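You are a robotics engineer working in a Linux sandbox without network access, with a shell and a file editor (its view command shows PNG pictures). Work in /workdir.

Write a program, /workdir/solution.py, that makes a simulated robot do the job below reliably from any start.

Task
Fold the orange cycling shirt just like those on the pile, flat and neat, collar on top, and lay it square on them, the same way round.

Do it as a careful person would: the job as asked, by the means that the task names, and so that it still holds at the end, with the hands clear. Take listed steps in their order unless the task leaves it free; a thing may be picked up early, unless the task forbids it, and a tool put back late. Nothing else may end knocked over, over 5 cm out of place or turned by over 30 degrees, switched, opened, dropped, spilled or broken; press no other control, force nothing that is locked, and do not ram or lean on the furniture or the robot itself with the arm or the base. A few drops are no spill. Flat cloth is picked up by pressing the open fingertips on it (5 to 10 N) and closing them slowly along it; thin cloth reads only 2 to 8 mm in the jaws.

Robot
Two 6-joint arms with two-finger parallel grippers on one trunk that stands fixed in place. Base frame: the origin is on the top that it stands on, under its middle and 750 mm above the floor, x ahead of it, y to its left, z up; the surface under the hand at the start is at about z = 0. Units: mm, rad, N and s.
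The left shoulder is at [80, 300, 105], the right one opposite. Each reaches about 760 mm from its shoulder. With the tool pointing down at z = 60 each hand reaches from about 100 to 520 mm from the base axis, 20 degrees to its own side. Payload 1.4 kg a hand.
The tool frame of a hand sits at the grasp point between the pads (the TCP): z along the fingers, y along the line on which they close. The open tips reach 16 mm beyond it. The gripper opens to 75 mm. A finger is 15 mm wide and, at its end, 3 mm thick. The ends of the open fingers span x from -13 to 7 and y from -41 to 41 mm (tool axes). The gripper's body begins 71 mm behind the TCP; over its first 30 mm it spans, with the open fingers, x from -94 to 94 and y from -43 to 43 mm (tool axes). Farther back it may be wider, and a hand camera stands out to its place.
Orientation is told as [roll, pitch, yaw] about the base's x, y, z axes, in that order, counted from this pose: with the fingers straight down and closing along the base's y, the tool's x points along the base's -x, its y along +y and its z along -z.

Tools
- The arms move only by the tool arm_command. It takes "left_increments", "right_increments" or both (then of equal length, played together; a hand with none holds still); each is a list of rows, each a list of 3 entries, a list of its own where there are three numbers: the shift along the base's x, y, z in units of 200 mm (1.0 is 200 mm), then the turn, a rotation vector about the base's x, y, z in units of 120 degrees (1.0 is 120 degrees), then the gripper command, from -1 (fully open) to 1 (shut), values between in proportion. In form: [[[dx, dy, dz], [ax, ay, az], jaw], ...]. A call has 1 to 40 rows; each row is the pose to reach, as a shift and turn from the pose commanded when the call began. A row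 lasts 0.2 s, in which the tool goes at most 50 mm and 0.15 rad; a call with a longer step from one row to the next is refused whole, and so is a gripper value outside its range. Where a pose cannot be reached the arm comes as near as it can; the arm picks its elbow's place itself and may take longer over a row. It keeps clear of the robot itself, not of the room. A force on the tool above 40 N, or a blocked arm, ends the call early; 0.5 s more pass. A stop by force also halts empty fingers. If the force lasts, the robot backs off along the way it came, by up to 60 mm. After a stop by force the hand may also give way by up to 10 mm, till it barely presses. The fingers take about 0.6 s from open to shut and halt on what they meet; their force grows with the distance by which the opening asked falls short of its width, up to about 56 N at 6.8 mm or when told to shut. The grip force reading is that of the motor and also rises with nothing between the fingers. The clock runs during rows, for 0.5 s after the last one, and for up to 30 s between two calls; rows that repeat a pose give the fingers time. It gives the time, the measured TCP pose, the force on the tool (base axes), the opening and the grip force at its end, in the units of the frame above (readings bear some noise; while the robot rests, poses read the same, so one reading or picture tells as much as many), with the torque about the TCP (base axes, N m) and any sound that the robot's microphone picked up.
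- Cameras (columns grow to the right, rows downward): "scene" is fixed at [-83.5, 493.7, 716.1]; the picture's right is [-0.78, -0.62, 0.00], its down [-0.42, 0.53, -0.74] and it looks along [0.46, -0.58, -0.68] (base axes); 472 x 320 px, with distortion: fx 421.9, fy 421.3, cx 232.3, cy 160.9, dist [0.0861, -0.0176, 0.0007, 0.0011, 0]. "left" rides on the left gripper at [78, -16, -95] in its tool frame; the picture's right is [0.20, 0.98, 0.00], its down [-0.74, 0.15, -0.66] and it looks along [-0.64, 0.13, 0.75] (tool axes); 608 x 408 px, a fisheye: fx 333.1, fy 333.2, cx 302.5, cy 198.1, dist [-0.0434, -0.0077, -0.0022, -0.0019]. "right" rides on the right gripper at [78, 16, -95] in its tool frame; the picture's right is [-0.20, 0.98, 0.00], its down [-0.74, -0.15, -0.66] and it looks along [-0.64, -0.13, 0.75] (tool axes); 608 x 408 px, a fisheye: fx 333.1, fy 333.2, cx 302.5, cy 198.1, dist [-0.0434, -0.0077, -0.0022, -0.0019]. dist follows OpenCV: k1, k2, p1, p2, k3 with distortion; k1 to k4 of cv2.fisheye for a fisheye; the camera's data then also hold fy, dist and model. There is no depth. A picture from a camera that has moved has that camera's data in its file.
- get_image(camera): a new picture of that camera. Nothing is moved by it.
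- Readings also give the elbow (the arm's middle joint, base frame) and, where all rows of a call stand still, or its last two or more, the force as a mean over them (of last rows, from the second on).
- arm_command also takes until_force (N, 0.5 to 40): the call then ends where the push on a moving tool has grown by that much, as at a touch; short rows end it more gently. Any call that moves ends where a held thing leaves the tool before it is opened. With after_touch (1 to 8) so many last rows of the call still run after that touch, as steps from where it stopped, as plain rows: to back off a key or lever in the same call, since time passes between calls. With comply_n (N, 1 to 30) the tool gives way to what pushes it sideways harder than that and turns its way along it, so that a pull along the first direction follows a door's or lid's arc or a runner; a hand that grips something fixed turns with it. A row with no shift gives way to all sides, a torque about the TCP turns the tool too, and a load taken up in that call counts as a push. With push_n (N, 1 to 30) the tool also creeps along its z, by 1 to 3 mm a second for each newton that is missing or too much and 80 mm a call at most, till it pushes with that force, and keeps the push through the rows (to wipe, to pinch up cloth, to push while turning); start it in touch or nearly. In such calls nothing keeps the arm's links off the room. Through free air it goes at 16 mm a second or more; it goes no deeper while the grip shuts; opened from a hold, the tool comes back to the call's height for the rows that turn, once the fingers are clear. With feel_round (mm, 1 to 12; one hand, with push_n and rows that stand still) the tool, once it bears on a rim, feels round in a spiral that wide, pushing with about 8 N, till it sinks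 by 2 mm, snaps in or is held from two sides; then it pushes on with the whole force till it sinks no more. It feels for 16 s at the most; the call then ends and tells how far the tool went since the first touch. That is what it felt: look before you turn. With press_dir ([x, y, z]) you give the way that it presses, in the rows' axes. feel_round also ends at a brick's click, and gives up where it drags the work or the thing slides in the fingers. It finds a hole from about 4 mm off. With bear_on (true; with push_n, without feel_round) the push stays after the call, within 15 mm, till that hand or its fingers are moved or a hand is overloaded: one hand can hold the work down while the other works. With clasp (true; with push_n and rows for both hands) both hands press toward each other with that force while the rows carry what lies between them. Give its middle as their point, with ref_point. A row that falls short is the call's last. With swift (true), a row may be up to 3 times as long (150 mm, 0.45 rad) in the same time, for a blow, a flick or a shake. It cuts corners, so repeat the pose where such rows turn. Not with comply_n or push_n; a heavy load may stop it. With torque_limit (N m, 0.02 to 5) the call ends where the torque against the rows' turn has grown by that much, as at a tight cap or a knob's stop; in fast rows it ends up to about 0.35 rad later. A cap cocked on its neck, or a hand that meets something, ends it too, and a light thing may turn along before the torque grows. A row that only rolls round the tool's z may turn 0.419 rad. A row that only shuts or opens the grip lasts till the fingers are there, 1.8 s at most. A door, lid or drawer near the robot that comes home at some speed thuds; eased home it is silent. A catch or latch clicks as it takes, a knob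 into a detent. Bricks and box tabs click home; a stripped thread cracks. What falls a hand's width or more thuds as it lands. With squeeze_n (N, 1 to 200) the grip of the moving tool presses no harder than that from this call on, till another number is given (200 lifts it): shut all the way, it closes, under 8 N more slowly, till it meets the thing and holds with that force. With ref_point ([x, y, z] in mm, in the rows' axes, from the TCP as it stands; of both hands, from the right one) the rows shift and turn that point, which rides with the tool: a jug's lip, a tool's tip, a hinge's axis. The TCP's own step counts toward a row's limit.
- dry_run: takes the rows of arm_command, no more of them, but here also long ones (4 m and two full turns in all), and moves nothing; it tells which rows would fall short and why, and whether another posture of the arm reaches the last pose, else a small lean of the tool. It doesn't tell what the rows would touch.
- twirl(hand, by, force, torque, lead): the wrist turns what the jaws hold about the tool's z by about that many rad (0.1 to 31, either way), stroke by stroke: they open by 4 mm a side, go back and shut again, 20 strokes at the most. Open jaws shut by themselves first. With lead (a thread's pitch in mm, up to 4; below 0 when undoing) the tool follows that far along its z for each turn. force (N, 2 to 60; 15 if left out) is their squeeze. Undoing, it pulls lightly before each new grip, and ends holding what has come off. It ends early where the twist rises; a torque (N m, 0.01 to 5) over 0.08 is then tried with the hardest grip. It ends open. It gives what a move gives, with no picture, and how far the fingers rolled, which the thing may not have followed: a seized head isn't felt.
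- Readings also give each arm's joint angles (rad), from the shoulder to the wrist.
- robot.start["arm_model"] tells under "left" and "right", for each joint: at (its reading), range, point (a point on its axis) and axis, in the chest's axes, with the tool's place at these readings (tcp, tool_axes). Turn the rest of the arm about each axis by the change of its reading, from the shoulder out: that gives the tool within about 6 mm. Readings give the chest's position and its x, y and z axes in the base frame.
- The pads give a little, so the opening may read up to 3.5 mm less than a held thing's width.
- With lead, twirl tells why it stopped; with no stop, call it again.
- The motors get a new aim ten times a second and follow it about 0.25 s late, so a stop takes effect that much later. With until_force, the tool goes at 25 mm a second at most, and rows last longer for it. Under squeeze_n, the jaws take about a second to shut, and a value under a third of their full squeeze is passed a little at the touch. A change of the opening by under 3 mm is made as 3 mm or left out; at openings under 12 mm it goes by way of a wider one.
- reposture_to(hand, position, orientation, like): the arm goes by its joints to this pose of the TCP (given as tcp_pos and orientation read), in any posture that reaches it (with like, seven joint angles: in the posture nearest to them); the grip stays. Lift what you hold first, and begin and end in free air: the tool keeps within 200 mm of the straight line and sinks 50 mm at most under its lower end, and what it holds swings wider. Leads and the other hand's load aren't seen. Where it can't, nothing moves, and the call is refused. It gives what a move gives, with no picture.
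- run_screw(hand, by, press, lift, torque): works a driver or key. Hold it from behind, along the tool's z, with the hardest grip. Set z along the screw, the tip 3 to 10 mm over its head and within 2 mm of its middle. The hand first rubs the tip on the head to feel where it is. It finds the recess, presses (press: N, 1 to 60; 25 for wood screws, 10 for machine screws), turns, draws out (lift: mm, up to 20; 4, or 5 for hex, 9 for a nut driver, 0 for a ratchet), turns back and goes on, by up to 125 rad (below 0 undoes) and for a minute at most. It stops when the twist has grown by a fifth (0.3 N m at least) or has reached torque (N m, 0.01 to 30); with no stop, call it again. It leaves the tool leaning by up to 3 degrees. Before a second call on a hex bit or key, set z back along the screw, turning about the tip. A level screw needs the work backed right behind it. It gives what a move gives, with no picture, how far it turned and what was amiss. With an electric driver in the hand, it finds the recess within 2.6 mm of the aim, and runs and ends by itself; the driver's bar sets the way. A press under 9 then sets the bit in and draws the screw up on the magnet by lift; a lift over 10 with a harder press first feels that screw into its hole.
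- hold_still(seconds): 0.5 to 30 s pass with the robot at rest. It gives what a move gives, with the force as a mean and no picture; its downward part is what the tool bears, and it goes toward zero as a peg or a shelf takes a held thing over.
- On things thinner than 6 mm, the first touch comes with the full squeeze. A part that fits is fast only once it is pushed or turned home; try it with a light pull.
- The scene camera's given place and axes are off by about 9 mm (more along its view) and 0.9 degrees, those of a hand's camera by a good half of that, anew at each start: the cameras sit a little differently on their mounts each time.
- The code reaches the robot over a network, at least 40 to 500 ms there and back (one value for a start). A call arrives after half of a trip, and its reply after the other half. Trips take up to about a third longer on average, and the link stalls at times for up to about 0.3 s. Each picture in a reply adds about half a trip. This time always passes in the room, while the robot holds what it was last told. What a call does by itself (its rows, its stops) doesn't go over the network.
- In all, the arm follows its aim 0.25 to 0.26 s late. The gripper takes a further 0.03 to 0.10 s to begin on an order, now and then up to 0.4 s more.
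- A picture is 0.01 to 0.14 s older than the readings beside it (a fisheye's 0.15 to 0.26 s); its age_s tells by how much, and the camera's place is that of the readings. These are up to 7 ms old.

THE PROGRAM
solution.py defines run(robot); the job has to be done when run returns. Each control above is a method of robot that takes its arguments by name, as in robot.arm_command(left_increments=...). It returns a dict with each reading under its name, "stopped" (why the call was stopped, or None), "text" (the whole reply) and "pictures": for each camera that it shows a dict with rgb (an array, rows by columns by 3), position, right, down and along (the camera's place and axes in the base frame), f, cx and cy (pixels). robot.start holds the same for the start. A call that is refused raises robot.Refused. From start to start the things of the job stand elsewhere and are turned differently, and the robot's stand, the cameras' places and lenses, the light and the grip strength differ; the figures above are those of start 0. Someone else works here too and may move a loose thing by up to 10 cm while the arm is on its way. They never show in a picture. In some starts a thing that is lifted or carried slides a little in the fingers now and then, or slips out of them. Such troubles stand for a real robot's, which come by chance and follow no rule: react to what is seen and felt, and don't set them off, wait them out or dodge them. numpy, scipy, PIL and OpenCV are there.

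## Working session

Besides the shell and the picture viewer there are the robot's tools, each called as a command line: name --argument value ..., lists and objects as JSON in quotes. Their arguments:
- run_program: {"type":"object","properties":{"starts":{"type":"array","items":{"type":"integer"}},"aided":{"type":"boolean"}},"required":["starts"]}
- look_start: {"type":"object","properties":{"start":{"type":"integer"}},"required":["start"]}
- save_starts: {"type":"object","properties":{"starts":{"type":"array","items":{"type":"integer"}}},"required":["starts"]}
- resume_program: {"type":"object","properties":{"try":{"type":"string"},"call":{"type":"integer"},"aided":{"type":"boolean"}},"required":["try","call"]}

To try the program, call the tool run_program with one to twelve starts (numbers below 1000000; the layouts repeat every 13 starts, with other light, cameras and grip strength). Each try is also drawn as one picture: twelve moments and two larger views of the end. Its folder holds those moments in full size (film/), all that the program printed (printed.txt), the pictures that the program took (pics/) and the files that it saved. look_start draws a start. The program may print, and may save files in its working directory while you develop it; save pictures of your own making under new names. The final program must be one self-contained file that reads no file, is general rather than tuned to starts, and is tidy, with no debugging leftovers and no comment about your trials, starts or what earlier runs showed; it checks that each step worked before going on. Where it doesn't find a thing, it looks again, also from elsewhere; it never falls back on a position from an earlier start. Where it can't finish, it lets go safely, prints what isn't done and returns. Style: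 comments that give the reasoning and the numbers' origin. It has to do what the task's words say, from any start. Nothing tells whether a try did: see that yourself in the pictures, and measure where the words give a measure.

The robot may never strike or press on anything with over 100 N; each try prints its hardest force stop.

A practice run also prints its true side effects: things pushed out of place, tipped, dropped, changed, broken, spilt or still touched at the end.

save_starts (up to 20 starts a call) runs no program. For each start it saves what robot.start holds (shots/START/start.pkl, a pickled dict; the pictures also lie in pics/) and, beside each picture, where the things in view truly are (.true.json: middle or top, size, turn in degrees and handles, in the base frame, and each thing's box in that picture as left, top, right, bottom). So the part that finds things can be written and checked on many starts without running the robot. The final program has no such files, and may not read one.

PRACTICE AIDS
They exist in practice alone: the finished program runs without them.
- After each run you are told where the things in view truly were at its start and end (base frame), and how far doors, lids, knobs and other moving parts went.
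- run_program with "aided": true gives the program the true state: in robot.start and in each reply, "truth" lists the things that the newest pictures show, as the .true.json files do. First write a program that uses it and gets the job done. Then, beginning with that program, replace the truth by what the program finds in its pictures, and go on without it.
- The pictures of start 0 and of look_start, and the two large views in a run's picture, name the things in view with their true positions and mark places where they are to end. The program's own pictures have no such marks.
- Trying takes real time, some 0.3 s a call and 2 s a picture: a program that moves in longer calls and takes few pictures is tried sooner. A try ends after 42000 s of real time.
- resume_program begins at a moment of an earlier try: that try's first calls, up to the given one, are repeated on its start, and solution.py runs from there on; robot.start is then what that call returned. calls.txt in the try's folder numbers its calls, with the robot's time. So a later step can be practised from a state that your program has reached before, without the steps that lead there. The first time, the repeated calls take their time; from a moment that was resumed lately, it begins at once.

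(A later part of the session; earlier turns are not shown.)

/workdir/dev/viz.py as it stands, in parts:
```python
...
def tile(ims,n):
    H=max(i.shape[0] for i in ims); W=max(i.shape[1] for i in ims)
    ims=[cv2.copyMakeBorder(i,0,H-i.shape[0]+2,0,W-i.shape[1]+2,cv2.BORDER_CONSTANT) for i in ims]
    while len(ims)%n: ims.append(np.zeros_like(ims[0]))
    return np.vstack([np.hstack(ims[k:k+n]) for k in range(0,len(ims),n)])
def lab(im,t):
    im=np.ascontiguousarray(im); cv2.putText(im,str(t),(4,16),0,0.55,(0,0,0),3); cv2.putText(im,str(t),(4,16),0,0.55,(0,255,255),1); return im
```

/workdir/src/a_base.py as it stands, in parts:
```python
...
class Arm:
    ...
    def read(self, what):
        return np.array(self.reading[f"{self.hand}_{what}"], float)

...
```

run_program --starts '[13,14,15,16,17,18,19,20,22,23,24,25]' --aided true

```text
start 13: the program ran to its end; ended at 291 s after 175 calls; force stops 2, the hardest at 40 N; side effects: none; picture: runs/019_start13/film.png
truly, at the start (base frame, mm): orange cycling shirt middle [280.0, -11.0, 2.0], its own corners (two of the hem, then the upper outer ends) [[526.0, 133.0, 2.0], [495.0, -199.0, 2.0], [143.0, -252.0, 3.0], [189.0, 251.0, 3.0]], the middle of its top edge [78.0, 8.0, 2.0], 100% lying open; folded blue shirt middle [341.0, 448.0, 31.0], turned 63.0 degrees; folded yellow shirt middle [337.0, 455.0, 10.0], turned 60.0 degrees
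truly, at the end (base frame, mm): orange cycling shirt middle [355.0, 447.0, 56.0], its own corners (two of the hem, then the upper outer ends) [[265.0, 443.0, 43.0], [301.0, 522.0, 53.0], [290.0, 418.0, 55.0], [312.0, 501.0, 67.0]], the middle of its top edge [244.0, 453.0, 44.0], 27% lying open; folded blue shirt middle [343.0, 455.0, 31.0], turned 75.0 degrees; folded yellow shirt middle [340.0, 461.0, 10.0], turned 76.0 degrees
truly, parts that move: olive e-bike rear brake lever turns from 0 (shut) to 24 (open) degrees: -0 at the start, -0 to -0 on the way, -0 at the end
stop push_pile 3 (left hand): the force on the tool passed its limit a
stop push_pile 3 (left hand): the force on the tool passed its limit a

start 14: the program ran to its end; ended at 282 s after 157 calls; force stops 0; side effects: none; picture: runs/019_start14/film.png
truly, at the start (base frame, mm): orange cycling shirt middle [297.0, 34.0, 2.0], its own corners (two of the hem, then the upper outer ends) [[529.0, 200.0, 2.0], [528.0, -133.0, 2.0], [182.0, -218.0, 3.0], [183.0, 287.0, 3.0]], the middle of its top edge [94.0, 34.0, 2.0], 100% lying open; folded blue shirt middle [287.0, 499.0, 31.0], turned 101.0 degrees; folded yellow shirt middle [273.0, 498.0, 10.0], turned 99.0 degrees
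truly, at the end (base frame, mm): orange cycling shirt middle [291.0, 505.0, 54.0], its own corners (two of the hem, then the upper outer ends) [[223.0, 457.0, 43.0], [230.0, 583.0, 59.0], [246.0, 449.0, 57.0], [233.0, 542.0, 53.0]], the middle of its top edge [165.0, 467.0, 34.0], 29% lying open; folded blue shirt middle [282.0, 499.0, 31.0], turned 101.0 degrees; folded yellow shirt middle [270.0, 482.0, 10.0], turned 98.0 degrees
truly, parts that move: olive e-bike rear brake lever turns from 0 (shut) to 24 (open) degrees: -0 at the start, -0 to -0 on the way, -0 at the end

start 15: the program ran to its end; ended at 227 s after 134 calls; force stops 0; side effects: none; picture: runs/019_start15/film.png
truly, at the start (base frame, mm): orange cycling shirt middle [274.0, -3.0, 2.0], its own corners (two of the hem, then the upper outer ends) [[509.0, 159.0, 2.0], [502.0, -174.0, 2.0], [154.0, -253.0, 3.0], [164.0, 252.0, 3.0]], the middle of its top edge [71.0, 1.0, 2.0], 100% lying open; folded blue shirt middle [323.0, 481.0, 31.0], turned 121.0 degrees; folded yellow shirt middle [310.0, 486.0, 10.0], turned 118.0 degrees
truly, at the end (base frame, mm): orange cycling shirt middle [320.0, 472.0, 55.0], its own corners (two of the hem, then the upper outer ends) [[280.0, 385.0, 48.0], [226.0, 499.0, 53.0], [260.0, 422.0, 46.0], [259.0, 486.0, 62.0]], the middle of its top edge [233.0, 402.0, 28.0], 28% lying open; folded blue shirt middle [326.0, 481.0, 31.0], turned 122.0 degrees

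start 16: the program ran to its end; ended at 302 s after 166 calls; force stops 0; side effects: shirt pile was pushed out of place; picture: runs/019_start16/film.png
truly, at the start (base frame, mm): orange cycling shirt middle [297.0, 11.0, 2.0], its own corners (two of the hem, then the upper outer ends) [[521.0, 187.0, 2.0], [535.0, -146.0, 2.0], [193.0, -246.0, 3.0], [172.0, 258.0, 3.0]], the middle of its top edge [94.0, 2.0, 2.0], 100% lying open; folded blue shirt middle [295.0, 458.0, 31.0], turned 63.0 degrees; folded yellow shirt middle [292.0, 465.0, 10.0], turned 60.0 degrees
truly, at the end (base frame, mm): orange cycling shirt middle [396.0, 404.0, 55.0], its own corners (two of the hem, then the upper outer ends) [[303.0, 438.0, 46.0], [378.0, 464.0, 47.0], [320.0, 393.0, 59.0], [367.0, 482.0, 51.0]], the middle of its top edge [308.0, 483.0, 33.0], 29% lying open; folded blue shirt middle [392.0, 397.0, 31.0], turned 51.0 degrees
truly, parts that move: olive e-bike rear brake lever turns from 0 (shut) to 24 (open) degrees: -0 at the start, -0 to -0 on the way, -0 at the end
Not done: the left arm was stopped on its way (the left hand fell short)

start 17: the program ran to its end; ended at 240 s after 127 calls; force stops 0; side effects: none; picture: runs/019_start17/film.png
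truly, at the start (base frame, mm): orange cycling shirt middle [429.0, -236.0, 2.0], its own corners (two of the hem, then the upper outer ends) [[448.0, 49.0, 2.0], [705.0, -163.0, 2.0], [552.0, -485.0, 3.0], [162.0, -165.0, 3.0]], the middle of its top edge [301.0, -393.0, 2.0], 100% lying open; folded blue shirt middle [285.0, 125.0, 31.0], turned 130.0 degrees; folded yellow shirt middle [269.0, 127.0, 10.0], turned 128.0 degrees
truly, at the end (base frame, mm): orange cycling shirt middle [294.0, 124.0, 53.0], its own corners (two of the hem, then the upper outer ends) [[277.0, 40.0, 45.0], [198.0, 120.0, 54.0], [285.0, 54.0, 48.0], [213.0, 126.0, 65.0]], the middle of its top edge [206.0, 35.0, 38.0], 29% lying open; olive e-bike rear brake lever middle [9.0, -475.0, 332.0], turned to -0.0 degrees (shut 0.0, open 24.0); folded blue shirt middle [286.0, 125.0, 31.0], turned 131.0 degrees; folded yellow shirt middle [270.0, 127.0, 10.0], turned 128.0 degrees
truly, parts that move: olive e-bike rear brake lever turns from 0 (shut) to 24 (open) degrees: -0 at the start, -0 to -0 on the way, -0 at the end

start 18: the program ran to its end; ended at 267 s after 127 calls; force stops 0; side effects: none; picture: runs/019_start18/film.png
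truly, at the start (base frame, mm): orange cycling shirt middle [410.0, -261.0, 2.0], its own corners (two of the hem, then the upper outer ends) [[453.0, 22.0, 2.0], [691.0, -211.0, 2.0], [510.0, -519.0, 3.0], [149.0, -166.0, 3.0]], the middle of its top edge [268.0, -405.0, 2.0], 100% lying open; folded blue shirt middle [271.0, 107.0, 31.0], turned 139.0 degrees; folded yellow shirt middle [258.0, 101.0, 10.0], turned 136.0 degrees
truly, at the end (base frame, mm): orange cycling shirt middle [277.0, 118.0, 51.0], its own corners (two of the hem, then the upper outer ends) [[308.0, 10.0, 56.0], [158.0, 161.0, 2.0], [248.0, 33.0, 43.0], [194.0, 107.0, 51.0]], the middle of its top edge [195.0, 14.0, 36.0], 33% lying open
truly, parts that move: olive e-bike rear brake lever turns from 0 (shut) to 24 (open) degrees: -0 at the start, -0 to -0 on the way, -0 at the end

start 19: the program ran to its end; ended at 228 s after 127 calls; force stops 0; side effects: none; picture: runs/019_start19/film.png
truly, at the start (base frame, mm): orange cycling shirt middle [468.0, -263.0, 2.0], its own corners (two of the hem, then the upper outer ends) [[584.0, -2.0, 2.0], [752.0, -290.0, 2.0], [497.0, -537.0, 2.0], [241.0, -103.0, 3.0]], the middle of its top edge [293.0, -365.0, 2.0], 100% lying open; folded blue shirt middle [270.0, 106.0, 31.0], turned 137.0 degrees; folded yellow shirt middle [257.0, 103.0, 10.0], turned 135.0 degrees
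truly, at the end (base frame, mm): orange cycling shirt middle [272.0, 120.0, 53.0], its own corners (two of the hem, then the upper outer ends) [[262.0, 44.0, 45.0], [158.0, 144.0, 52.0], [275.0, 46.0, 59.0], [190.0, 103.0, 51.0]], the middle of its top edge [185.0, 22.0, 41.0], 31% lying open; folded blue shirt middle [270.0, 106.0, 31.0], turned 138.0 degrees; folded yellow shirt middle [257.0, 102.0, 10.0], turned 135.0 degrees
truly, parts that move: olive e-bike rear brake lever turns from 0 (shut) to 24 (open) degrees: -0 at the start, -0 to -0 on the way, -0 at the end

start 20: the program ran to its end; ended at 263 s after 154 calls; force stops 1, the hardest at 40 N; side effects: none; picture: runs/019_start20/film.png
truly, at the start (base frame, mm): orange cycling shirt middle [278.0, -9.0, 2.0], its own corners (two of the hem, then the upper outer ends) [[511.0, 155.0, 2.0], [508.0, -178.0, 2.0], [160.0, -260.0, 3.0], [167.0, 244.0, 3.0]], the middle of its top edge [75.0, -7.0, 2.0], 100% lying open; folded blue shirt middle [282.0, 479.0, 31.0], turned 66.0 degrees; folded yellow shirt middle [277.0, 485.0, 10.0], turned 64.0 degrees
truly, at the end (base frame, mm): orange cycling shirt middle [303.0, 475.0, 55.0], its own corners (two of the hem, then the upper outer ends) [[224.0, 463.0, 51.0], [265.0, 566.0, 45.0], [227.0, 491.0, 42.0], [258.0, 527.0, 56.0]], the middle of its top edge [188.0, 516.0, 36.0], 30% lying open
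stop push_pile 6 (left hand): the force on the tool passed its limit a

start 22: the program ran to its end; ended at 298 s after 157 calls; force stops 0; side effects: none; picture: runs/019_start22/film.png
truly, at the start (base frame, mm): orange cycling shirt middle [288.0, 51.0, 2.0], its own corners (two of the hem, then the upper outer ends) [[530.0, 202.0, 2.0], [508.0, -130.0, 2.0], [156.0, -193.0, 3.0], [190.0, 311.0, 3.0]], the middle of its top edge [86.0, 65.0, 2.0], 100% lying open; folded blue shirt middle [333.0, 397.0, 31.0], turned 85.0 degrees; folded yellow shirt middle [323.0, 410.0, 10.0], turned 83.0 degrees
truly, at the end (base frame, mm): orange cycling shirt middle [337.0, 419.0, 54.0], its own corners (two of the hem, then the upper outer ends) [[269.0, 341.0, 52.0], [303.0, 489.0, 57.0], [270.0, 392.0, 45.0], [260.0, 467.0, 49.0]], the middle of its top edge [217.0, 432.0, 29.0], 30% lying open; folded blue shirt middle [337.0, 420.0, 31.0], turned 90.0 degrees; folded yellow shirt middle [321.0, 398.0, 10.0], turned 90.0 degrees

start 23: the program ran to its end; ended at 220 s after 121 calls; force stops 0; side effects: none; picture: runs/019_start23/film.png
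truly, at the start (base frame, mm): orange cycling shirt middle [448.0, -278.0, 2.0], its own corners (two of the hem, then the upper outer ends) [[526.0, -3.0, 2.0], [733.0, -264.0, 2.0], [516.0, -546.0, 3.0], [202.0, -151.0, 3.0]], the middle of its top edge [290.0, -404.0, 2.0], 100% lying open; folded blue shirt middle [266.0, 142.0, 31.0], turned 139.0 degrees; folded yellow shirt middle [253.0, 136.0, 10.0], turned 136.0 degrees
truly, at the end (base frame, mm): orange cycling shirt middle [183.0, 32.0, 44.0], its own corners (two of the hem, then the upper outer ends) [[267.0, 45.0, 43.0], [152.0, 124.0, 45.0], [240.0, 27.0, 43.0], [129.0, 40.0, 6.0]], the middle of its top edge [186.0, 32.0, 1.0], 19% lying open; folded blue shirt middle [266.0, 142.0, 31.0], turned 139.0 degrees; folded yellow shirt middle [253.0, 136.0, 10.0], turned 136.0 degrees; olive e-bike rear brake lever middle [9.0, -475.0, 332.0], turned to -0.0 degrees (shut 0.0, open 24.0)
truly, parts that move: olive e-bike rear brake lever turns from 0 (shut) to 24 (open) degrees: -0 at the start, -0 to -0 on the way, -0 at the end
Not done: the pile is no longer to be seen

start 24: the program ran to its end; ended at 241 s after 127 calls; force stops 0; side effects: none; picture: runs/019_start24/film.png
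truly, at the start (base frame, mm): orange cycling shirt middle [431.0, -251.0, 2.0], its own corners (two of the hem, then the upper outer ends) [[508.0, 24.0, 2.0], [716.0, -235.0, 2.0], [500.0, -519.0, 3.0], [184.0, -126.0, 3.0]], the middle of its top edge [273.0, -378.0, 2.0], 100% lying open; folded blue shirt middle [240.0, 99.0, 31.0], turned 129.0 degrees; folded yellow shirt middle [224.0, 103.0, 10.0], turned 126.0 degrees
truly, at the end (base frame, mm): orange cycling shirt middle [249.0, 110.0, 54.0], its own corners (two of the hem, then the upper outer ends) [[225.0, 18.0, 43.0], [155.0, 134.0, 43.0], [248.0, 41.0, 59.0], [162.0, 110.0, 47.0]], the middle of its top edge [147.0, 33.0, 43.0], 30% lying open; folded blue shirt middle [243.0, 98.0, 31.0], turned 132.0 degrees; folded yellow shirt middle [227.0, 100.0, 10.0], turned 128.0 degrees
truly, parts that move: olive e-bike rear brake lever turns from 0 (shut) to 24 (open) degrees: -0 at the start, -0 to -0 on the way, -0 at the end

start 25: the program ran to its end; ended at 276 s after 142 calls; force stops 0; side effects: none; picture: runs/019_start25/film.png
truly, at the start (base frame, mm): orange cycling shirt middle [420.0, -245.0, 2.0], its own corners (two of the hem, then the upper outer ends) [[440.0, 39.0, 2.0], [696.0, -173.0, 2.0], [542.0, -494.0, 3.0], [153.0, -173.0, 3.0]], the middle of its top edge [291.0, -401.0, 2.0], 100% lying open; folded blue shirt middle [284.0, 119.0, 31.0], turned 134.0 degrees; folded yellow shirt middle [270.0, 119.0, 10.0], turned 132.0 degrees
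truly, at the end (base frame, mm): orange cycling shirt middle [278.0, 118.0, 56.0], its own corners (two of the hem, then the upper outer ends) [[242.0, 32.0, 46.0], [209.0, 95.0, 54.0], [269.0, 31.0, 52.0], [185.0, 116.0, 50.0]], the middle of its top edge [209.0, 26.0, 32.0], 26% lying open; folded blue shirt middle [285.0, 118.0, 31.0], turned 136.0 degrees; folded yellow shirt middle [272.0, 116.0, 10.0], turned 133.0 degrees
truly, parts that move: olive e-bike rear brake lever turns from 0 (shut) to 24 (open) degrees: -0 at the start, -0 to -0 on the way, -0 at the end
```

```bash
cd /workdir; ls runs | grep -E '^01[89]'; cat > dev/finals.py <<'E'
exec(open('/workdir/dev/viz.py').read())
# usage: finals.py run starts scale cols indices(comma)
ims=[]; r=sys.argv[1]
for s in sys.argv[2].split(','):
    fs=sorted(glob.glob(f'/workdir/runs/{r}_start{s}/v*final.jpg'))
    for idx in map(int,sys.argv[5].split(',')):
        if idx>=len(fs) or not fs: im=np.zeros((458,429,3),np.uint8)
        else:
            im=cv2.imread(fs[idx])
            c=lambda u,v:(int((v+150)/.7),int((u+160)/.7))
            cv2.rectangle(im,c(-114.5,-94.5),c(114.5,94.5),(0,255,0),1)
        ims.append(lab(cv2.resize(im,None,fx=float(sys.argv[3]),fy=float(sys.argv[3]),interpolation=cv2.INTER_AREA),f'{s}:{idx}'))
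m=tile(ims,int(sys.argv[4])); cv2.imwrite('/workdir/dev/m.png',m); print(m.shape)
E
python3 dev/finals.py 019 17,14,24,18,15,20,19,13,25,23,16,22 0.6 6 0,1
```

```text
019_start13
019_start14
019_start15
019_start16
019_start17
019_start18
019_start19
019_start20
019_start22
019_start23
019_start24
019_start25
(1108, 1554, 3)
```

View /workdir/dev/m.png

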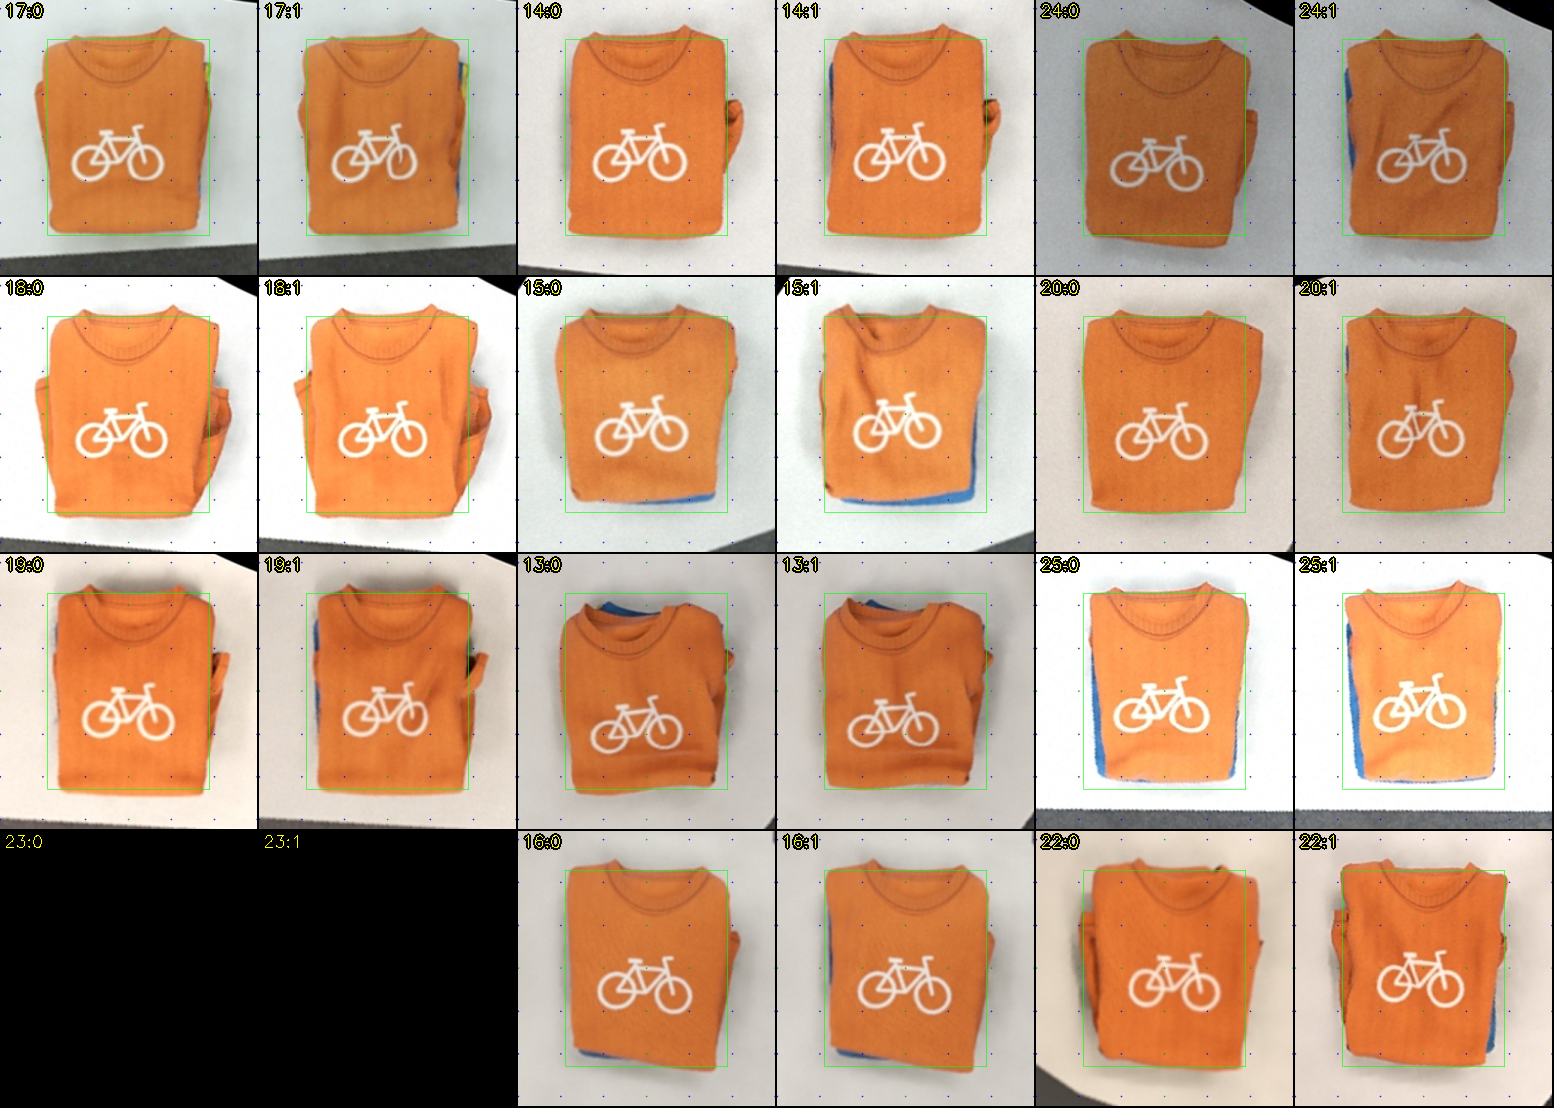

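```bash
cd /workdir; python3 - <<'E'
exec(open('/workdir/dev/viz.py').read())
ims=[]
for s in '17,14,24,18,15,20,19,13,25,23,16,22'.split(','):
    fs=sorted(glob.glob(f'/workdir/runs/019_start{s}/v*pack.jpg'))
    ims.append(lab(cv2.resize(cv2.imread(fs[1]),None,fx=.85,fy=.85,interpolation=cv2.INTER_AREA),s))
cv2.imwrite('dev/m.png',tile(ims,4))
E
grep -v PLANDETAIL runs/019_start23/log.txt | sed -n '/== lay/,$p' | cut -c1-230 | head -50; echo; grep -v PLANDETAIL runs/019_start16/log.txt | tail -22 | cut -c1-260
```

```text
== lay
CORNERS [106.19  62.53 116.67 -57.47]
PLAN lr 16.7
 t=181.5 r n=4 tip [ 317. -216.  116.] err [-5. -7. -3.] lean 31 hd 16 F [1.4 0.2 0.4] gap 44.2 q [-0.1 -0.3  2.2  0.9  1.1  1.2] sw  
 t=183.6 l n=7 tip [280. -93. 119.] err [-3.  3. -0.] lean 37 hd 21 F [0.5 0.2 0.1] gap 44.5 q [ 1.2  0.3  1.6  0.7  1.9 -0.2] sw  
 t=184.7 l n=2 tip [282. -98.  68.] err [-0. -2.  5.] lean 34 hd 21 F [0.  0.1 1.2] gap 44.5 q [ 1.2  0.4  1.6  0.6  1.9 -0.2]   
 t=184.7 r n=2 tip [ 323. -212.   66.] err [-1. -3.  2.] lean 29 hd 17 F [-1.  -1.5 -0.1] gap 44.2 q [-0.1 -0.2  2.3  0.8  1.1  1.2]   
INPLACE left 28 [5.41 2.44] 0.67
INPLACE right 90 [-4.41 -4.81] 0.99
 t=186.6 l n=1 tip [286. -95.  45.] err [-2. -3.  4.] lean 35 hd 27 F [-2.2  2.2 -0.2] gap 44.5 q [ 1.2  0.4  1.7  0.5  1.9 -0.1]   
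 t=186.6 r n=1 tip [ 320. -215.   42.] err [ 1. -3.  1.] lean 28 hd 16 F [1.6 1.  2. ] gap 44.2 q [-0.1 -0.1  2.4  0.7  1.1  1.2]   
 t=187.9 l n=3 tip [288. -94.  16.] err [-0. -1.  6.] lean 34 hd 27 F [ 0.  -1.8  1.7] gap 44.5 q [ 1.2  0.4  1.7  0.5  1.9 -0.1]   
 t=187.9 r n=3 tip [ 322. -214.   11.] err [ 2. -3.  3.] lean 28 hd 17 F [-0.5  0.3  1.6] gap 44.2 q [-0.1 -0.   2.4  0.5  1.1  1.2]   
 t=192.4 l n=18 tip [278. -91.   7.] err [ 15. -31.  29.] lean 31 hd 25 F [ 0.3 -2.9  8.6] gap 3.9 q [ 1.2  0.5  1.7  0.5  1.9 -0.1]   
 t=192.4 r n=18 tip [ 316. -217.    5.] err [17. 11. 22.] lean 26 hd 17 F [ 0.  -0.5  7.9] gap 6.5 q [-0.1 -0.   2.4  0.6  1.2  1.2]   
 t=194.3 l n=6 tip [285. -92.  24.] err [-3.  0. -9.] lean 33 hd 26 F [-0.2 -0.3 -2.2] gap 3.9 q [ 1.2  0.4  1.7  0.5  1.9 -0.1]   
 t=194.3 r n=6 tip [ 315. -213.   29.] err [-3. -2. -3.] lean 27 hd 16 F [ 2.7 -0.6 -0.4] gap 4.9 q [-0.1 -0.1  2.4  0.7  1.1  1.2]   
GAP lay 3.9 4.9
 t=197.9 l n=11 tip [344. -74. 270.] err [ 0. -3. -9.] lean 43 hd 20 F [ 0.  -1.5  0.2] gap 3.9 q [ 0.9  0.3  0.9  1.1  1.5 -0.4]   
 t=197.9 r n=11 tip [ 380. -194.  280.] err [-1. -3.  0.] lean 30 hd 19 F [ 2.2 -0.4  3.2] gap 4.7 q [0.  0.  1.2 1.5 1.2 1.3]   
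 t=201.1 l n=12 tip [140.  73. 281.] err [ 1. -2.  2.] lean 32 hd 45 F [ 1.  -0.9  0.7] gap 3.6 q [ 1.1 -0.3  1.4  1.5  1.6  0.4]   
 t=201.1 r n=12 tip [231. -12. 280.] err [ 1. -3.  0.] lean 31 hd 47 F [-1.7 -1.3 -3.8] gap 4.7 q [ 0.7 -0.   1.3  1.5  1.2  1.5]   
 t=203.8 l n=22 tip [202. 139. 187.] err [-74. -92. 135.] lean 21 hd 48 F [-0.3 -1.4  0.9] gap 3.6 q [ 1.  -0.3  1.8  1.4  1.8  0.2]   SHORT  row 10 (row 10: the arm would meet the other arm; short by 8.0 mm and 0.017 rad)
 t=203.8 r n=22 tip [296.  63. 182.] err [-79. -95. 127.] lean 22 hd 46 F [-3.1 -3.1 -3. ] gap 4.7 q [0.8 0.5 1.  1.4 1.2 1.5]   SHORT  row 10 (row 10: the arm would meet the other arm; short by 8.0 mm and 0.017 rad)
STOPPED the right hand fell short 8
 t=205.7 l n=17 tip [202. 143. 188.] err [-75. -89. 136.] lean 20 hd 48 F [-0.2 -0.4  1.4] gap 3.6 q [ 1.  -0.3  1.8  1.4  1.8  0.2]   SHORT  row 6 (row 6: the arm would meet the other arm; short by 8.0 mm and 0.017 rad)
 t=205.7 r n=17 tip [301.  68. 181.] err [-73. -90. 125.] lean 23 hd 47 F [-1.3 -1.3 -1.3] gap 4.4 q [0.7 0.6 0.9 1.5 1.2 1.5]   SHORT  row 6 (row 6: the arm would meet the other arm; short by 8.0 mm and 0.017 rad)
STOPPED the right hand fell short 8
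 t=206.9 l n=17 tip [192. 131. 198.] err [-84. -99. 146.] lean 20 hd 48 F [ 1.   0.4 -2.8] gap 3.6 q [ 1.  -0.3  1.7  1.4  1.8  0.2]   SHORT  row 2 (row 2: the arm would meet the other arm; short by 10.0 mm and 0.0 rad)
 t=206.9 r n=17 tip [294.  61. 191.] err [-80. -97. 134.] lean 24 hd 47 F [2.5 2.7 0.9] gap 4.4 q [0.7 0.5 1.  1.5 1.2 1.5]   SHORT  row 2 (row 2: the arm would meet the other arm; short by 10.0 mm and 0.0 rad)
STOPPED the right hand fell short 8
 t=208.7 l n=33 tip [157.  95. 244.] err [-138.  179.  224.] lean 25 hd 48 F [ 1.1  1.1 -2.5] gap 3.6 q [ 1.1 -0.3  1.6  1.5  1.6  0.4]   SHORT  row 5 (row 5: joint 4 at its end (1 is at the shoulder); short by 11.0 mm and 0.017 r
 t=208.7 r n=33 tip [251.  17. 244.] err [-78. 231. 224.] lean 25 hd 48 F [2.1 3.5 2.7] gap 4.7 q [0.7 0.2 1.2 1.5 1.2 1.5]   SHORT  row 5 (row 5: joint 4 at its end (1 is at the shoulder); short by 11.0 mm and 0.017 rad)
 t=210.6 l n=4 tip [158.  92. 258.] err [-6.  5. 10.] lean 28 hd 48 F [ 0.3 -0.5 -1.4] gap 29.6 q [ 1.1 -0.3  1.5  1.5  1.6  0.4]   
 t=210.6 r n=4 tip [250.  16. 256.] err [-5. 10.  8.] lean 27 hd 48 F [2.7 3.1 3.1] gap 29.6 q [0.7 0.2 1.1 1.5 1.2 1.5]   
 t=211.7 l n=2 tip [157.  92. 258.] err [  5.  -5. -31.] lean 28 hd 48 F [ 0.2  0.5 -1. ] gap 29.6 q [ 1.1 -0.3  1.5  1.5  1.6  0.4]   SHORT  row 1 (row 1: joint 4 at its end (1 is at the shoulder); short by 23.0 mm and 0.052 rad)
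 t=211.7 r n=2 tip [250.  14. 276.] err [-14.  19. -16.] lean 29 hd 48 F [-0.7 -0.2 -2.2] gap 29.6 q [0.7 0.2 1.1 1.5 1.2 1.5]   SHORT  row 1 (row 1: joint 4 at its end (1 is at the shoulder); short by 23.0 mm and 0.052 rad)
FAILED lay
 t=213.4 r n=5 tip [ 344. -356.  215.] err [-6.  7. -4.] lean 23 hd 77 F [-0.6  0.1 -0.1] gap 29.6 q [-0.2 -0.1  1.5  1.3  1.7  0. ] sw  
 t=215.7 l n=7 tip [349. 150. 426.] err [  3.   1. -19.] lean 55 hd -167 F [-0.5 -0.1 -2.3] gap 0.0 q [ 0.2 -0.2  1.1  1.3  1.2  1.9] sw  
 t=217.5 l n=3 tip [357.  37. 306.] err [ 7.  0. -6.] lean 35 hd 171 F [ 0.2 -0.1  0. ] gap 0.0 q [0.5 0.1 1.2 1.4 1.2 1.9] sw  
Traceback (most recent call last):
  File "solution.py", line 1506, in run
    step()
    ~~~~^^
  File "solution.py", line 1490, in run
    self.stack()
    ~~~~~~~~~~^^
  File "solution.py", line 1446, in stack
    self.watch_pile()

    step()
    ~~~~^^
  File "solution.py", line 1497, in tidy_up
    self.put_pile_back()
    ~~~~~~~~~~~~~~~~~~^^
  File "solution.py", line 1350, in put_pile_back
    self.push_pile(kind)
    ~~~~~~~~~~~~~~^^^^^^
  File "solution.py", line 1578, in g
    self.stage = name; _log('==', name); out = fn(self, *a, **k)
                                               ~~^^^^^^^^^^^^^^^
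  File "solution.py", line 1315, in push_pile
    hover(shifted(step_of(ways, 0), [0, 0, 20]), 74)
    ~~~~~^^^^^^^^^^^^^^^^^^^^^^^^^^^^^^^^^^^^^^^^^^^
  File "solution.py", line 781, in hover
    arm.travel(high[arm], opening=opening)
    ~~~~~~~~~~^^^^^^^^^^^^^^^^^^^^^^^^^^^^
  File "solution.py", line 262, in travel
    raise Trouble(f"the {self.hand} arm was stopped on its way ({stopped})")
<run_path>.Trouble: the left arm was stopped on its way (the left hand fell short)

real 3470
```

View /workdir/dev/m.png

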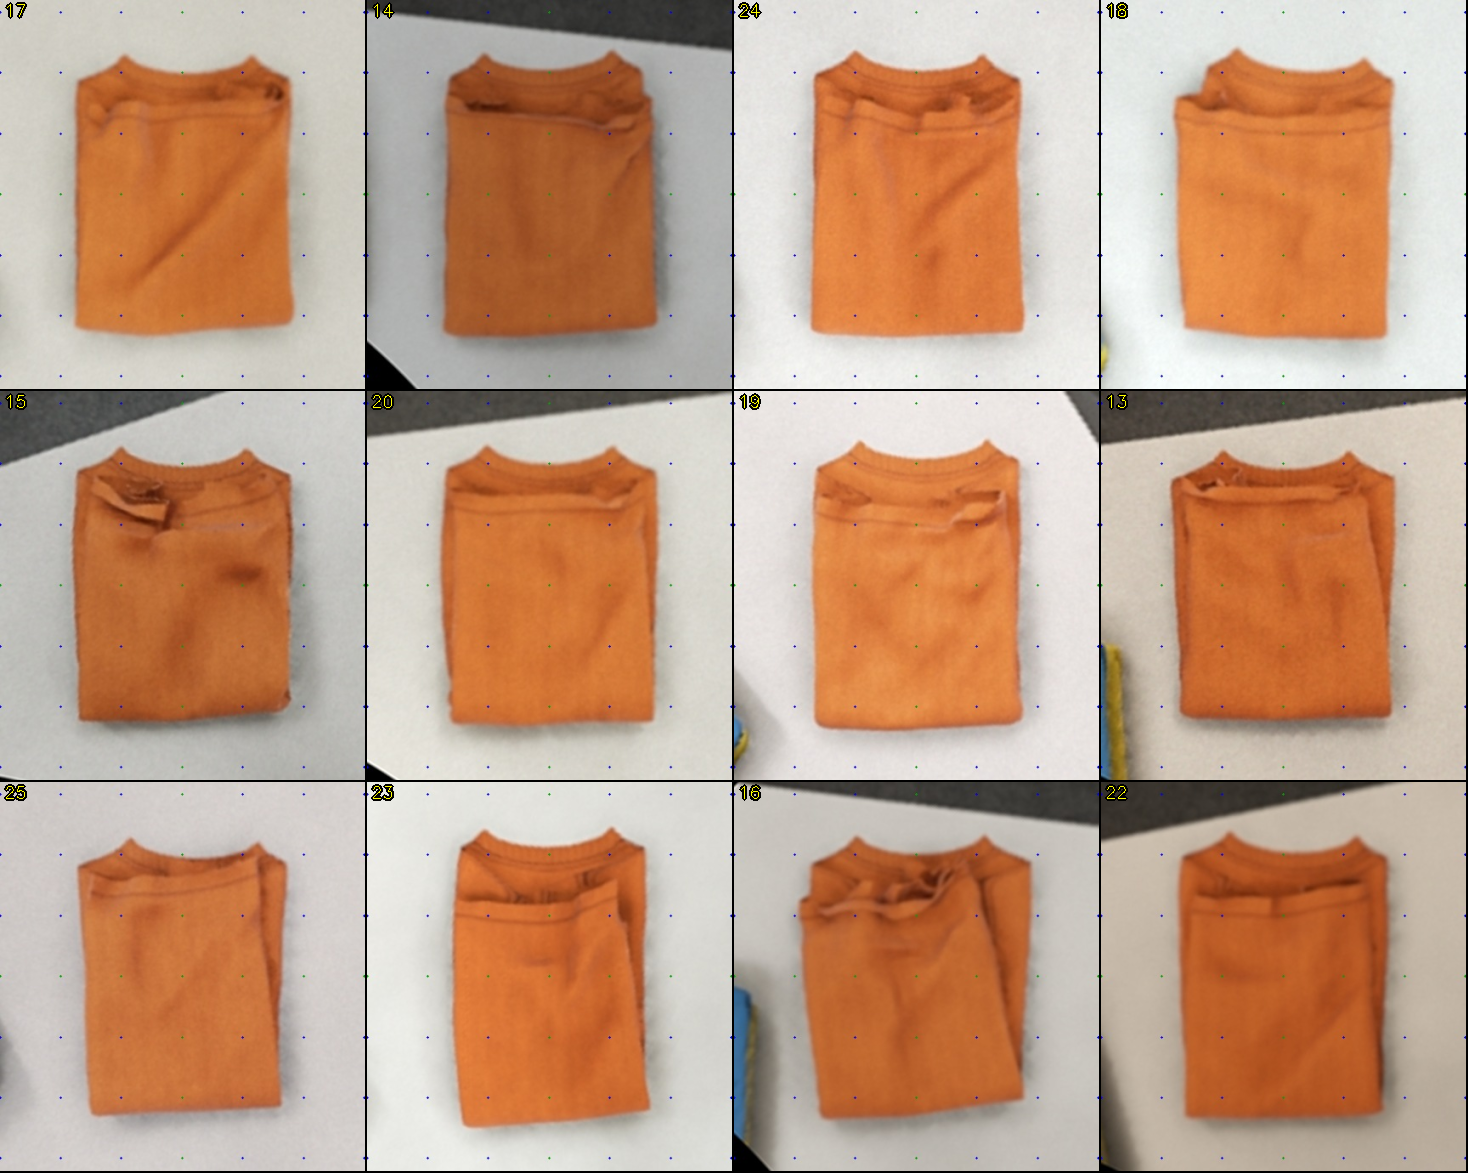

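```bash
cd /workdir; grep CAL runs/019_start23/log.txt; sed -n '/== lay/,/PLAN lr/p' runs/019_start23/log.txt | cut -c1-200; echo; sed -n '/== pat_sides/,/Traceback/p' runs/019_start16/log.txt | tail -34 | cut -c1-300; for s in 13 20; do echo "--- $s"; grep -B3 -A1 "force on the tool" runs/019_start$s/log.txt | cut -c1-240; done
```

```text
CAL [ 281. -409.] 36.6 [435. 166.] 0.49 [array([ 2.6,  0.5, -1.3, -3.1,  1.5,  0.9]), array([-1.5,  0.2,  1.1,  1.8,  0.3,  0.2])]
== lay
CORNERS [106.19  62.53 116.67 -57.47]
  PLANDETAIL [283. -96.   9.] [ 323. -209.    9.] sep 120 gap 38 9 14 -25/ 22 cam 0.9  17/ 23 cam 1.0 [ 1.2  0.5  1.7  0.5  2.  -0.2] [-0.1 -0.1  2.5  0.5  1.1  1.2]
  PLANDETAIL [286. -93.  59.] [ 327. -210.   59.] sep 124 gap 35 11 14 -25/ 10 cam 0.9  15/ 15 cam 1.0 [ 1.1  0.4  1.6  0.7  1.7 -0.2] [-0.  -0.1  2.2  0.9  1.2  1.2]
  PLANDETAIL [306. -86. 163.] [ 348. -203.  163.] sep 124 gap 45 11 14 -31/  7 cam 0.9  14/ 18 cam 1.0 [ 1.   0.3  1.3  1.   1.6 -0.2] [ 0.  -0.1  1.8  1.2  1.2  1.2]
  PLANDETAIL [341. -73. 280.] [ 383. -190.  280.] sep 124 gap 72 11 14 -42/ 10 cam 0.7  13/ 28 cam 1.0 [ 0.9  0.3  0.9  1.1  1.5 -0.4] [0.  0.  1.3 1.4 1.2 1.3]
  PLANDETAIL [274. -23. 280.] [ 334. -132.  280.] sep 124 gap 60 11 14 -32/  1 cam 0.8  14/ 27 cam 1.0 [ 1.   0.3  0.9  1.5  1.6 -0.1] [ 0.2 -0.1  1.3  1.5  1.2  1.3]
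  PLANDETAIL [205.  27. 280.] [282. -70. 280.] sep 124 gap 69 9 14 -30/ -5 cam 0.9  17/ 25 cam 1.0 [ 1.1 -0.   1.2  1.5  1.6  0.2] [ 0.5 -0.1  1.4  1.5  1.2  1.4]
  PLANDETAIL [139.  74. 280.] [230.  -9. 280.] sep 124 gap 77 9 14 -29/-13 cam 0.9  20/ 23 cam 0.9 [ 1.1 -0.3  1.4  1.5  1.6  0.5] [ 0.7 -0.   1.3  1.5  1.2  1.5]
  PLANDETAIL [154.  91. 246.] [245.   7. 246.] sep 124 gap 45 9 14 -25/ -6 cam 0.9  18/ 17 cam 1.0 [ 1.1 -0.3  1.5  1.5  1.6  0.4] [0.7 0.1 1.3 1.5 1.2 1.5]
  PLANDETAIL [191. 131. 199.] [282.  48. 199.] sep 124 gap 34 9 14 -21/  7 cam 0.9  19/ 12 cam 0.9 [ 1.  -0.3  1.7  1.4  1.8  0.3] [0.8 0.4 1.1 1.5 1.2 1.5]
  PLANDETAIL [220. 164. 160.] [312.  80. 160.] sep 124 gap 35 9 14 -13/ 15 cam 1.0  19/  9 cam 0.9 [ 0.9 -0.3  1.9  1.4  1.9  0.1] [0.8 0.6 0.9 1.5 1.2 1.5]
  PLANDETAIL [250. 196. 119.] [342. 112. 119.] sep 124 gap 35 9 14 -10/ 19 cam 1.0  16/  9 cam 1.0 [ 0.8 -0.2  2.   1.2  1.9 -0. ] [0.8 0.8 0.8 1.4 1.3 1.6]
  PLANDETAIL [272. 220.  86.] [364. 137.  85.] sep 124 gap 34 9 14 -10/ 23 cam 1.0  15/ 12 cam 1.0 [ 0.7 -0.2  2.2  1.   2.  -0.1] [0.8 0.9 0.8 1.3 1.3 1.6]
  PLANDETAIL [287. 237.  54.] [379. 153.  54.] sep 124 gap 34 9 14 -14/ 24 cam 1.0  12/ 14 cam 1.0 [ 0.6 -0.3  2.4  0.8  1.9 -0.3] [0.8 0.9 0.8 1.2 1.4 1.6]
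PLAN lr 16.7

== push_pile
GOAL [  1. 390.  -2.] [388.97 413.19] -42.39
PLAN l 14.5
  PLANDETAIL [252. -73.   7.] reach 420 lean 8 hd 1 [ 1.16  0.96  0.85  1.46  1.63 -0.39]
  PLANDETAIL [251. -43.   7.] reach 393 lean 13 hd 1 [ 1.15  0.91  0.98  1.46  1.66 -0.4 ]
  PLANDETAIL [241.   7.   7.] reach 345 lean 22 hd -3 [ 1.16  0.82  1.2   1.46  1.74 -0.44]
  PLANDETAIL [237.  57.   7.] reach 301 lean 22 hd -9 [ 1.14  0.61  1.57  1.29  1.78 -0.55]
  PLANDETAIL [238. 108.   7.] reach 262 lean 22 hd -14 [ 1.1   0.42  1.86  1.15  1.82 -0.69]
  PLANDETAIL [243. 159.   7.] reach 232 lean 22 hd -20 [ 1.02  0.24  2.1   1.04  1.87 -0.86]
  PLANDETAIL [254. 208.   7.] reach 214 lean 22 hd -26 [ 0.9   0.07  2.3   0.94  1.91 -1.09]
  PLANDETAIL [269. 257.   7.] reach 214 lean 22 hd -31 [ 0.71 -0.1   2.46  0.84  1.95 -1.39]
  PLANDETAIL [289. 304.   7.] reach 229 lean 22 hd -37 [ 0.46 -0.22  2.56  0.73  1.94 -1.77]
  PLANDETAIL [313. 348.   7.] reach 258 lean 25 hd -35 [ 0.24 -0.2   2.58  0.59  1.98 -1.98]
 t=281.6 r n=5 tip [ 345. -351.  222.] err [-6. 10.  3.] lean 27 hd 79 F [2.3 0.1 1.7] gap 0.0 q [-0.2 -0.2  1.5  1.3  1.6  0. ] sw  
 t=283.8 l n=7 tip [258. -84. 146.] err [  5. -10.   9.] lean 12 hd 1 F [-2.4  3.4 -2.7] gap 74.1 q [ 1.2  0.7  0.8  1.5  1.6 -0.4] sw  
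 t=284.9 l n=2 tip [258. -82.  93.] err [ 5. -8. 11.] lean 5 hd 0 F [-3.2  5.  -1.8] gap 74.1 q [ 1.2  0.8  0.8  1.5  1.6 -0.4]   
 t=286.9 l n=6 tip [256. -53.  11.] err [  5. -10.   4.] lean 13 hd 0 F [ 1.2 -3.5  0.1] gap 74.1 q [ 1.2  1.   0.9  1.5  1.7 -0.4]   
 t=288.8 l n=6 tip [241.  46.   8.] err [  4. -11.   5.] lean 22 hd -10 F [ 0.6 -4.8 -0.7] gap 74.1 q [ 1.1  0.6  1.5  1.3  1.8 -0.6]   
 t=290.7 l n=6 tip [249. 146.   7.] err [  5. -12.   5.] lean 21 hd -21 F [ 0.6 -4.6  0.5] gap 74.1 q [ 1.   0.3  2.1  1.   1.9 -0.9]   
 t=292.8 l n=6 tip [274. 246.   8.] err [  5. -11.   6.] lean 21 hd -32 F [ 0.7 -1.2  0.5] gap 74.1 q [ 0.7 -0.1  2.4  0.8  1.9 -1.4]   
 t=294.7 l n=6 tip [319. 336.   8.] err [  5. -11.   7.] lean 25 hd -37 F [-0.3 -1.   1.2] gap 74.1 q [ 0.3 -0.2  2.6  0.6  2.  -2. ]   
 t=296.5 l n=5 tip [302. 323. 120.] err [ 5. -6.  4.] lean 25 hd -37 F [-1.3  2.7 -1.7] gap 74.1 q [ 0.4 -0.3  2.2  1.2  2.  -1.9]   
 t=300.1 l n=14 tip [394. 466. 410.] err [ 5. -7.  4.] lean 45 hd -117 F [-0.1  0.6  0. ] gap 0.0 q [-0.6  0.1  0.8  1.5  1.5  1.9] sw  
PACKET left [391. 415.] -39.4 237.0 183.0
STEPS 130.11 27.03
== push_pile
GOAL [  2. 120.   2.] [289.49 470.86] -23.78
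PLAN l 21.2
  PLANDETAIL [519. 328.   7.] reach 460 lean 3 hd 49 [ 0.01  1.    0.75  1.41  1.61 -0.7 ]
  PLANDETAIL [495. 346.   7.] reach 438 lean 9 hd 50 [-0.    0.99  0.8   1.46  1.68 -0.7 ]
  PLANDETAIL [453. 392.   7.] reach 403 lean 15 hd 57 [-0.1   0.92  0.97  1.46  1.73 -0.65]
  PLANDETAIL [405. 433.   7.] reach 370 lean 21 hd 66 [-0.2   0.86  1.12  1.46  1.78 -0.59]
 t=302.1 l n=10 tip [428. 439. 359.] err [-87. 107. 225.] lean 39 hd -159 F [-0.1 -0.8 -0.9] gap 74.1 q [-0.5  0.2  0.7  1.5  1.5  1.5] sw  SHORT  row 2 (row 2: joint 4 at its end (1 is at the shoulder); short by 12.0 mm and 0.122 rad)
Traceback (most recent call last):
--- 13
 t=144.1 l n=2 tip [391. 572.  88.] err [1. 1. 6.] lean 3 hd 156 F [0.6 1.6 1.3] gap 73.6 q [-0.7  0.8  0.8  1.5  1.6  0.4]   
 t=145.9 l n=6 tip [383. 556.  10.] err [ 6. 12.  2.] lean 8 hd 155 F [4.7 5.6 4.9] gap 73.6 q [-0.7  0.9  0.9  1.4  1.5  0.4]   
 t=148.2 l n=8 tip [335. 468.  10.] err [19. 31.  5.] lean 15 hd 168 F [4.5 9.  8.5] gap 73.4 q [-0.7  0.5  1.6  1.2  1.4  0.6]   
 t=149.3 l n=8 tip [330. 455.  10.] err [ 49. 137.   7.] lean 14 hd 169 F [-1.3 -0.8  0.2] gap 73.6 q [-0.7  0.5  1.7  1.1  1.4  0.6]  stopped in row 3 (left hand): the force on the tool passed its limit at 40 N (the readings are from after
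 t=150.9 l n=5 tip [323. 477. 119.] err [-0. -2. -5.] lean 13 hd 169 F [-0.4 -2.  -1.5] gap 73.6 q [-0.8  0.4  1.4  1.5  1.4  0.6]   
--
 t=260.3 l n=6 tip [277. -41.  12.] err [  9. -19.   5.] lean 11 hd -1 F [ 2.3 -7.1  5.8] gap 74.1 q [ 1.1  0.9  1.   1.4  1.7 -0.5]   
 t=262.1 l n=6 tip [282.  18.  12.] err [ 17. -56.   9.] lean 11 hd -4 F [  0.4 -11.9  12.2] gap 74.1 q [ 1.1  0.6  1.5  1.1  1.8 -0.6]   
 t=263.9 l n=6 tip [298.  90.  11.] err [ 28. -81.  10.] lean 12 hd -9 F [ -2.4 -13.6  17.2] gap 74.1 q [ 0.9  0.3  2.   0.8  1.8 -0.8]   
 t=265.2 l n=6 tip [306. 106.  13.] err [  21. -161.   12.] lean 12 hd -9 F [ 0.3 -0.8  0.8] gap 74.3 q [ 0.9  0.2  2.   0.8  1.7 -0.9]  stopped in row 3 (left hand): the force on the tool passed its limit at 40 N (the readings are from aft
 t=266.8 l n=5 tip [295.  92. 120.] err [-2.  8. -8.] lean 12 hd -10 F [-0.4  1.1 -0.7] gap 74.3 q [ 0.9  0.2  1.6  1.3  1.8 -0.8]   
--- 20
 t=239.3 l n=9 tip [521. 403. 140.] err [ 2. -1.  3.] lean 18 hd 72 F [-7.4 -1.9 -3. ] gap 73.7 q [-0.2  0.7  0.7  1.4  1.5 -0.5] sw  
 t=240.4 l n=2 tip [520. 404.  88.] err [ 1. -0.  6.] lean 11 hd 72 F [-0.1  0.8  0. ] gap 73.7 q [-0.2  0.8  0.7  1.4  1.5 -0.5]   
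 t=242.4 l n=6 tip [492. 412.  11.] err [1. 0. 4.] lean 4 hd 72 F [1.5 0.2 0.3] gap 73.7 q [-0.2  1.   0.7  1.5  1.6 -0.5]   
 t=244.4 l n=6 tip [420. 427.   2.] err [26. -7.  1.] lean 16 hd 68 F [ 0.2  0.  -0.3] gap 73.7 q [-0.2  0.9  1.1  1.4  1.7 -0.6]  stopped in row 6 (left hand): the force on the tool passed its limit at 40 N (the readings are from after the
 t=246.1 l n=5 tip [443. 419. 114.] err [ 0.  1. -4.] lean 11 hd 69 F [5.1 0.9 1.9] gap 73.7 q [-0.2  0.6  1.   1.5  1.8 -0.5]   
```

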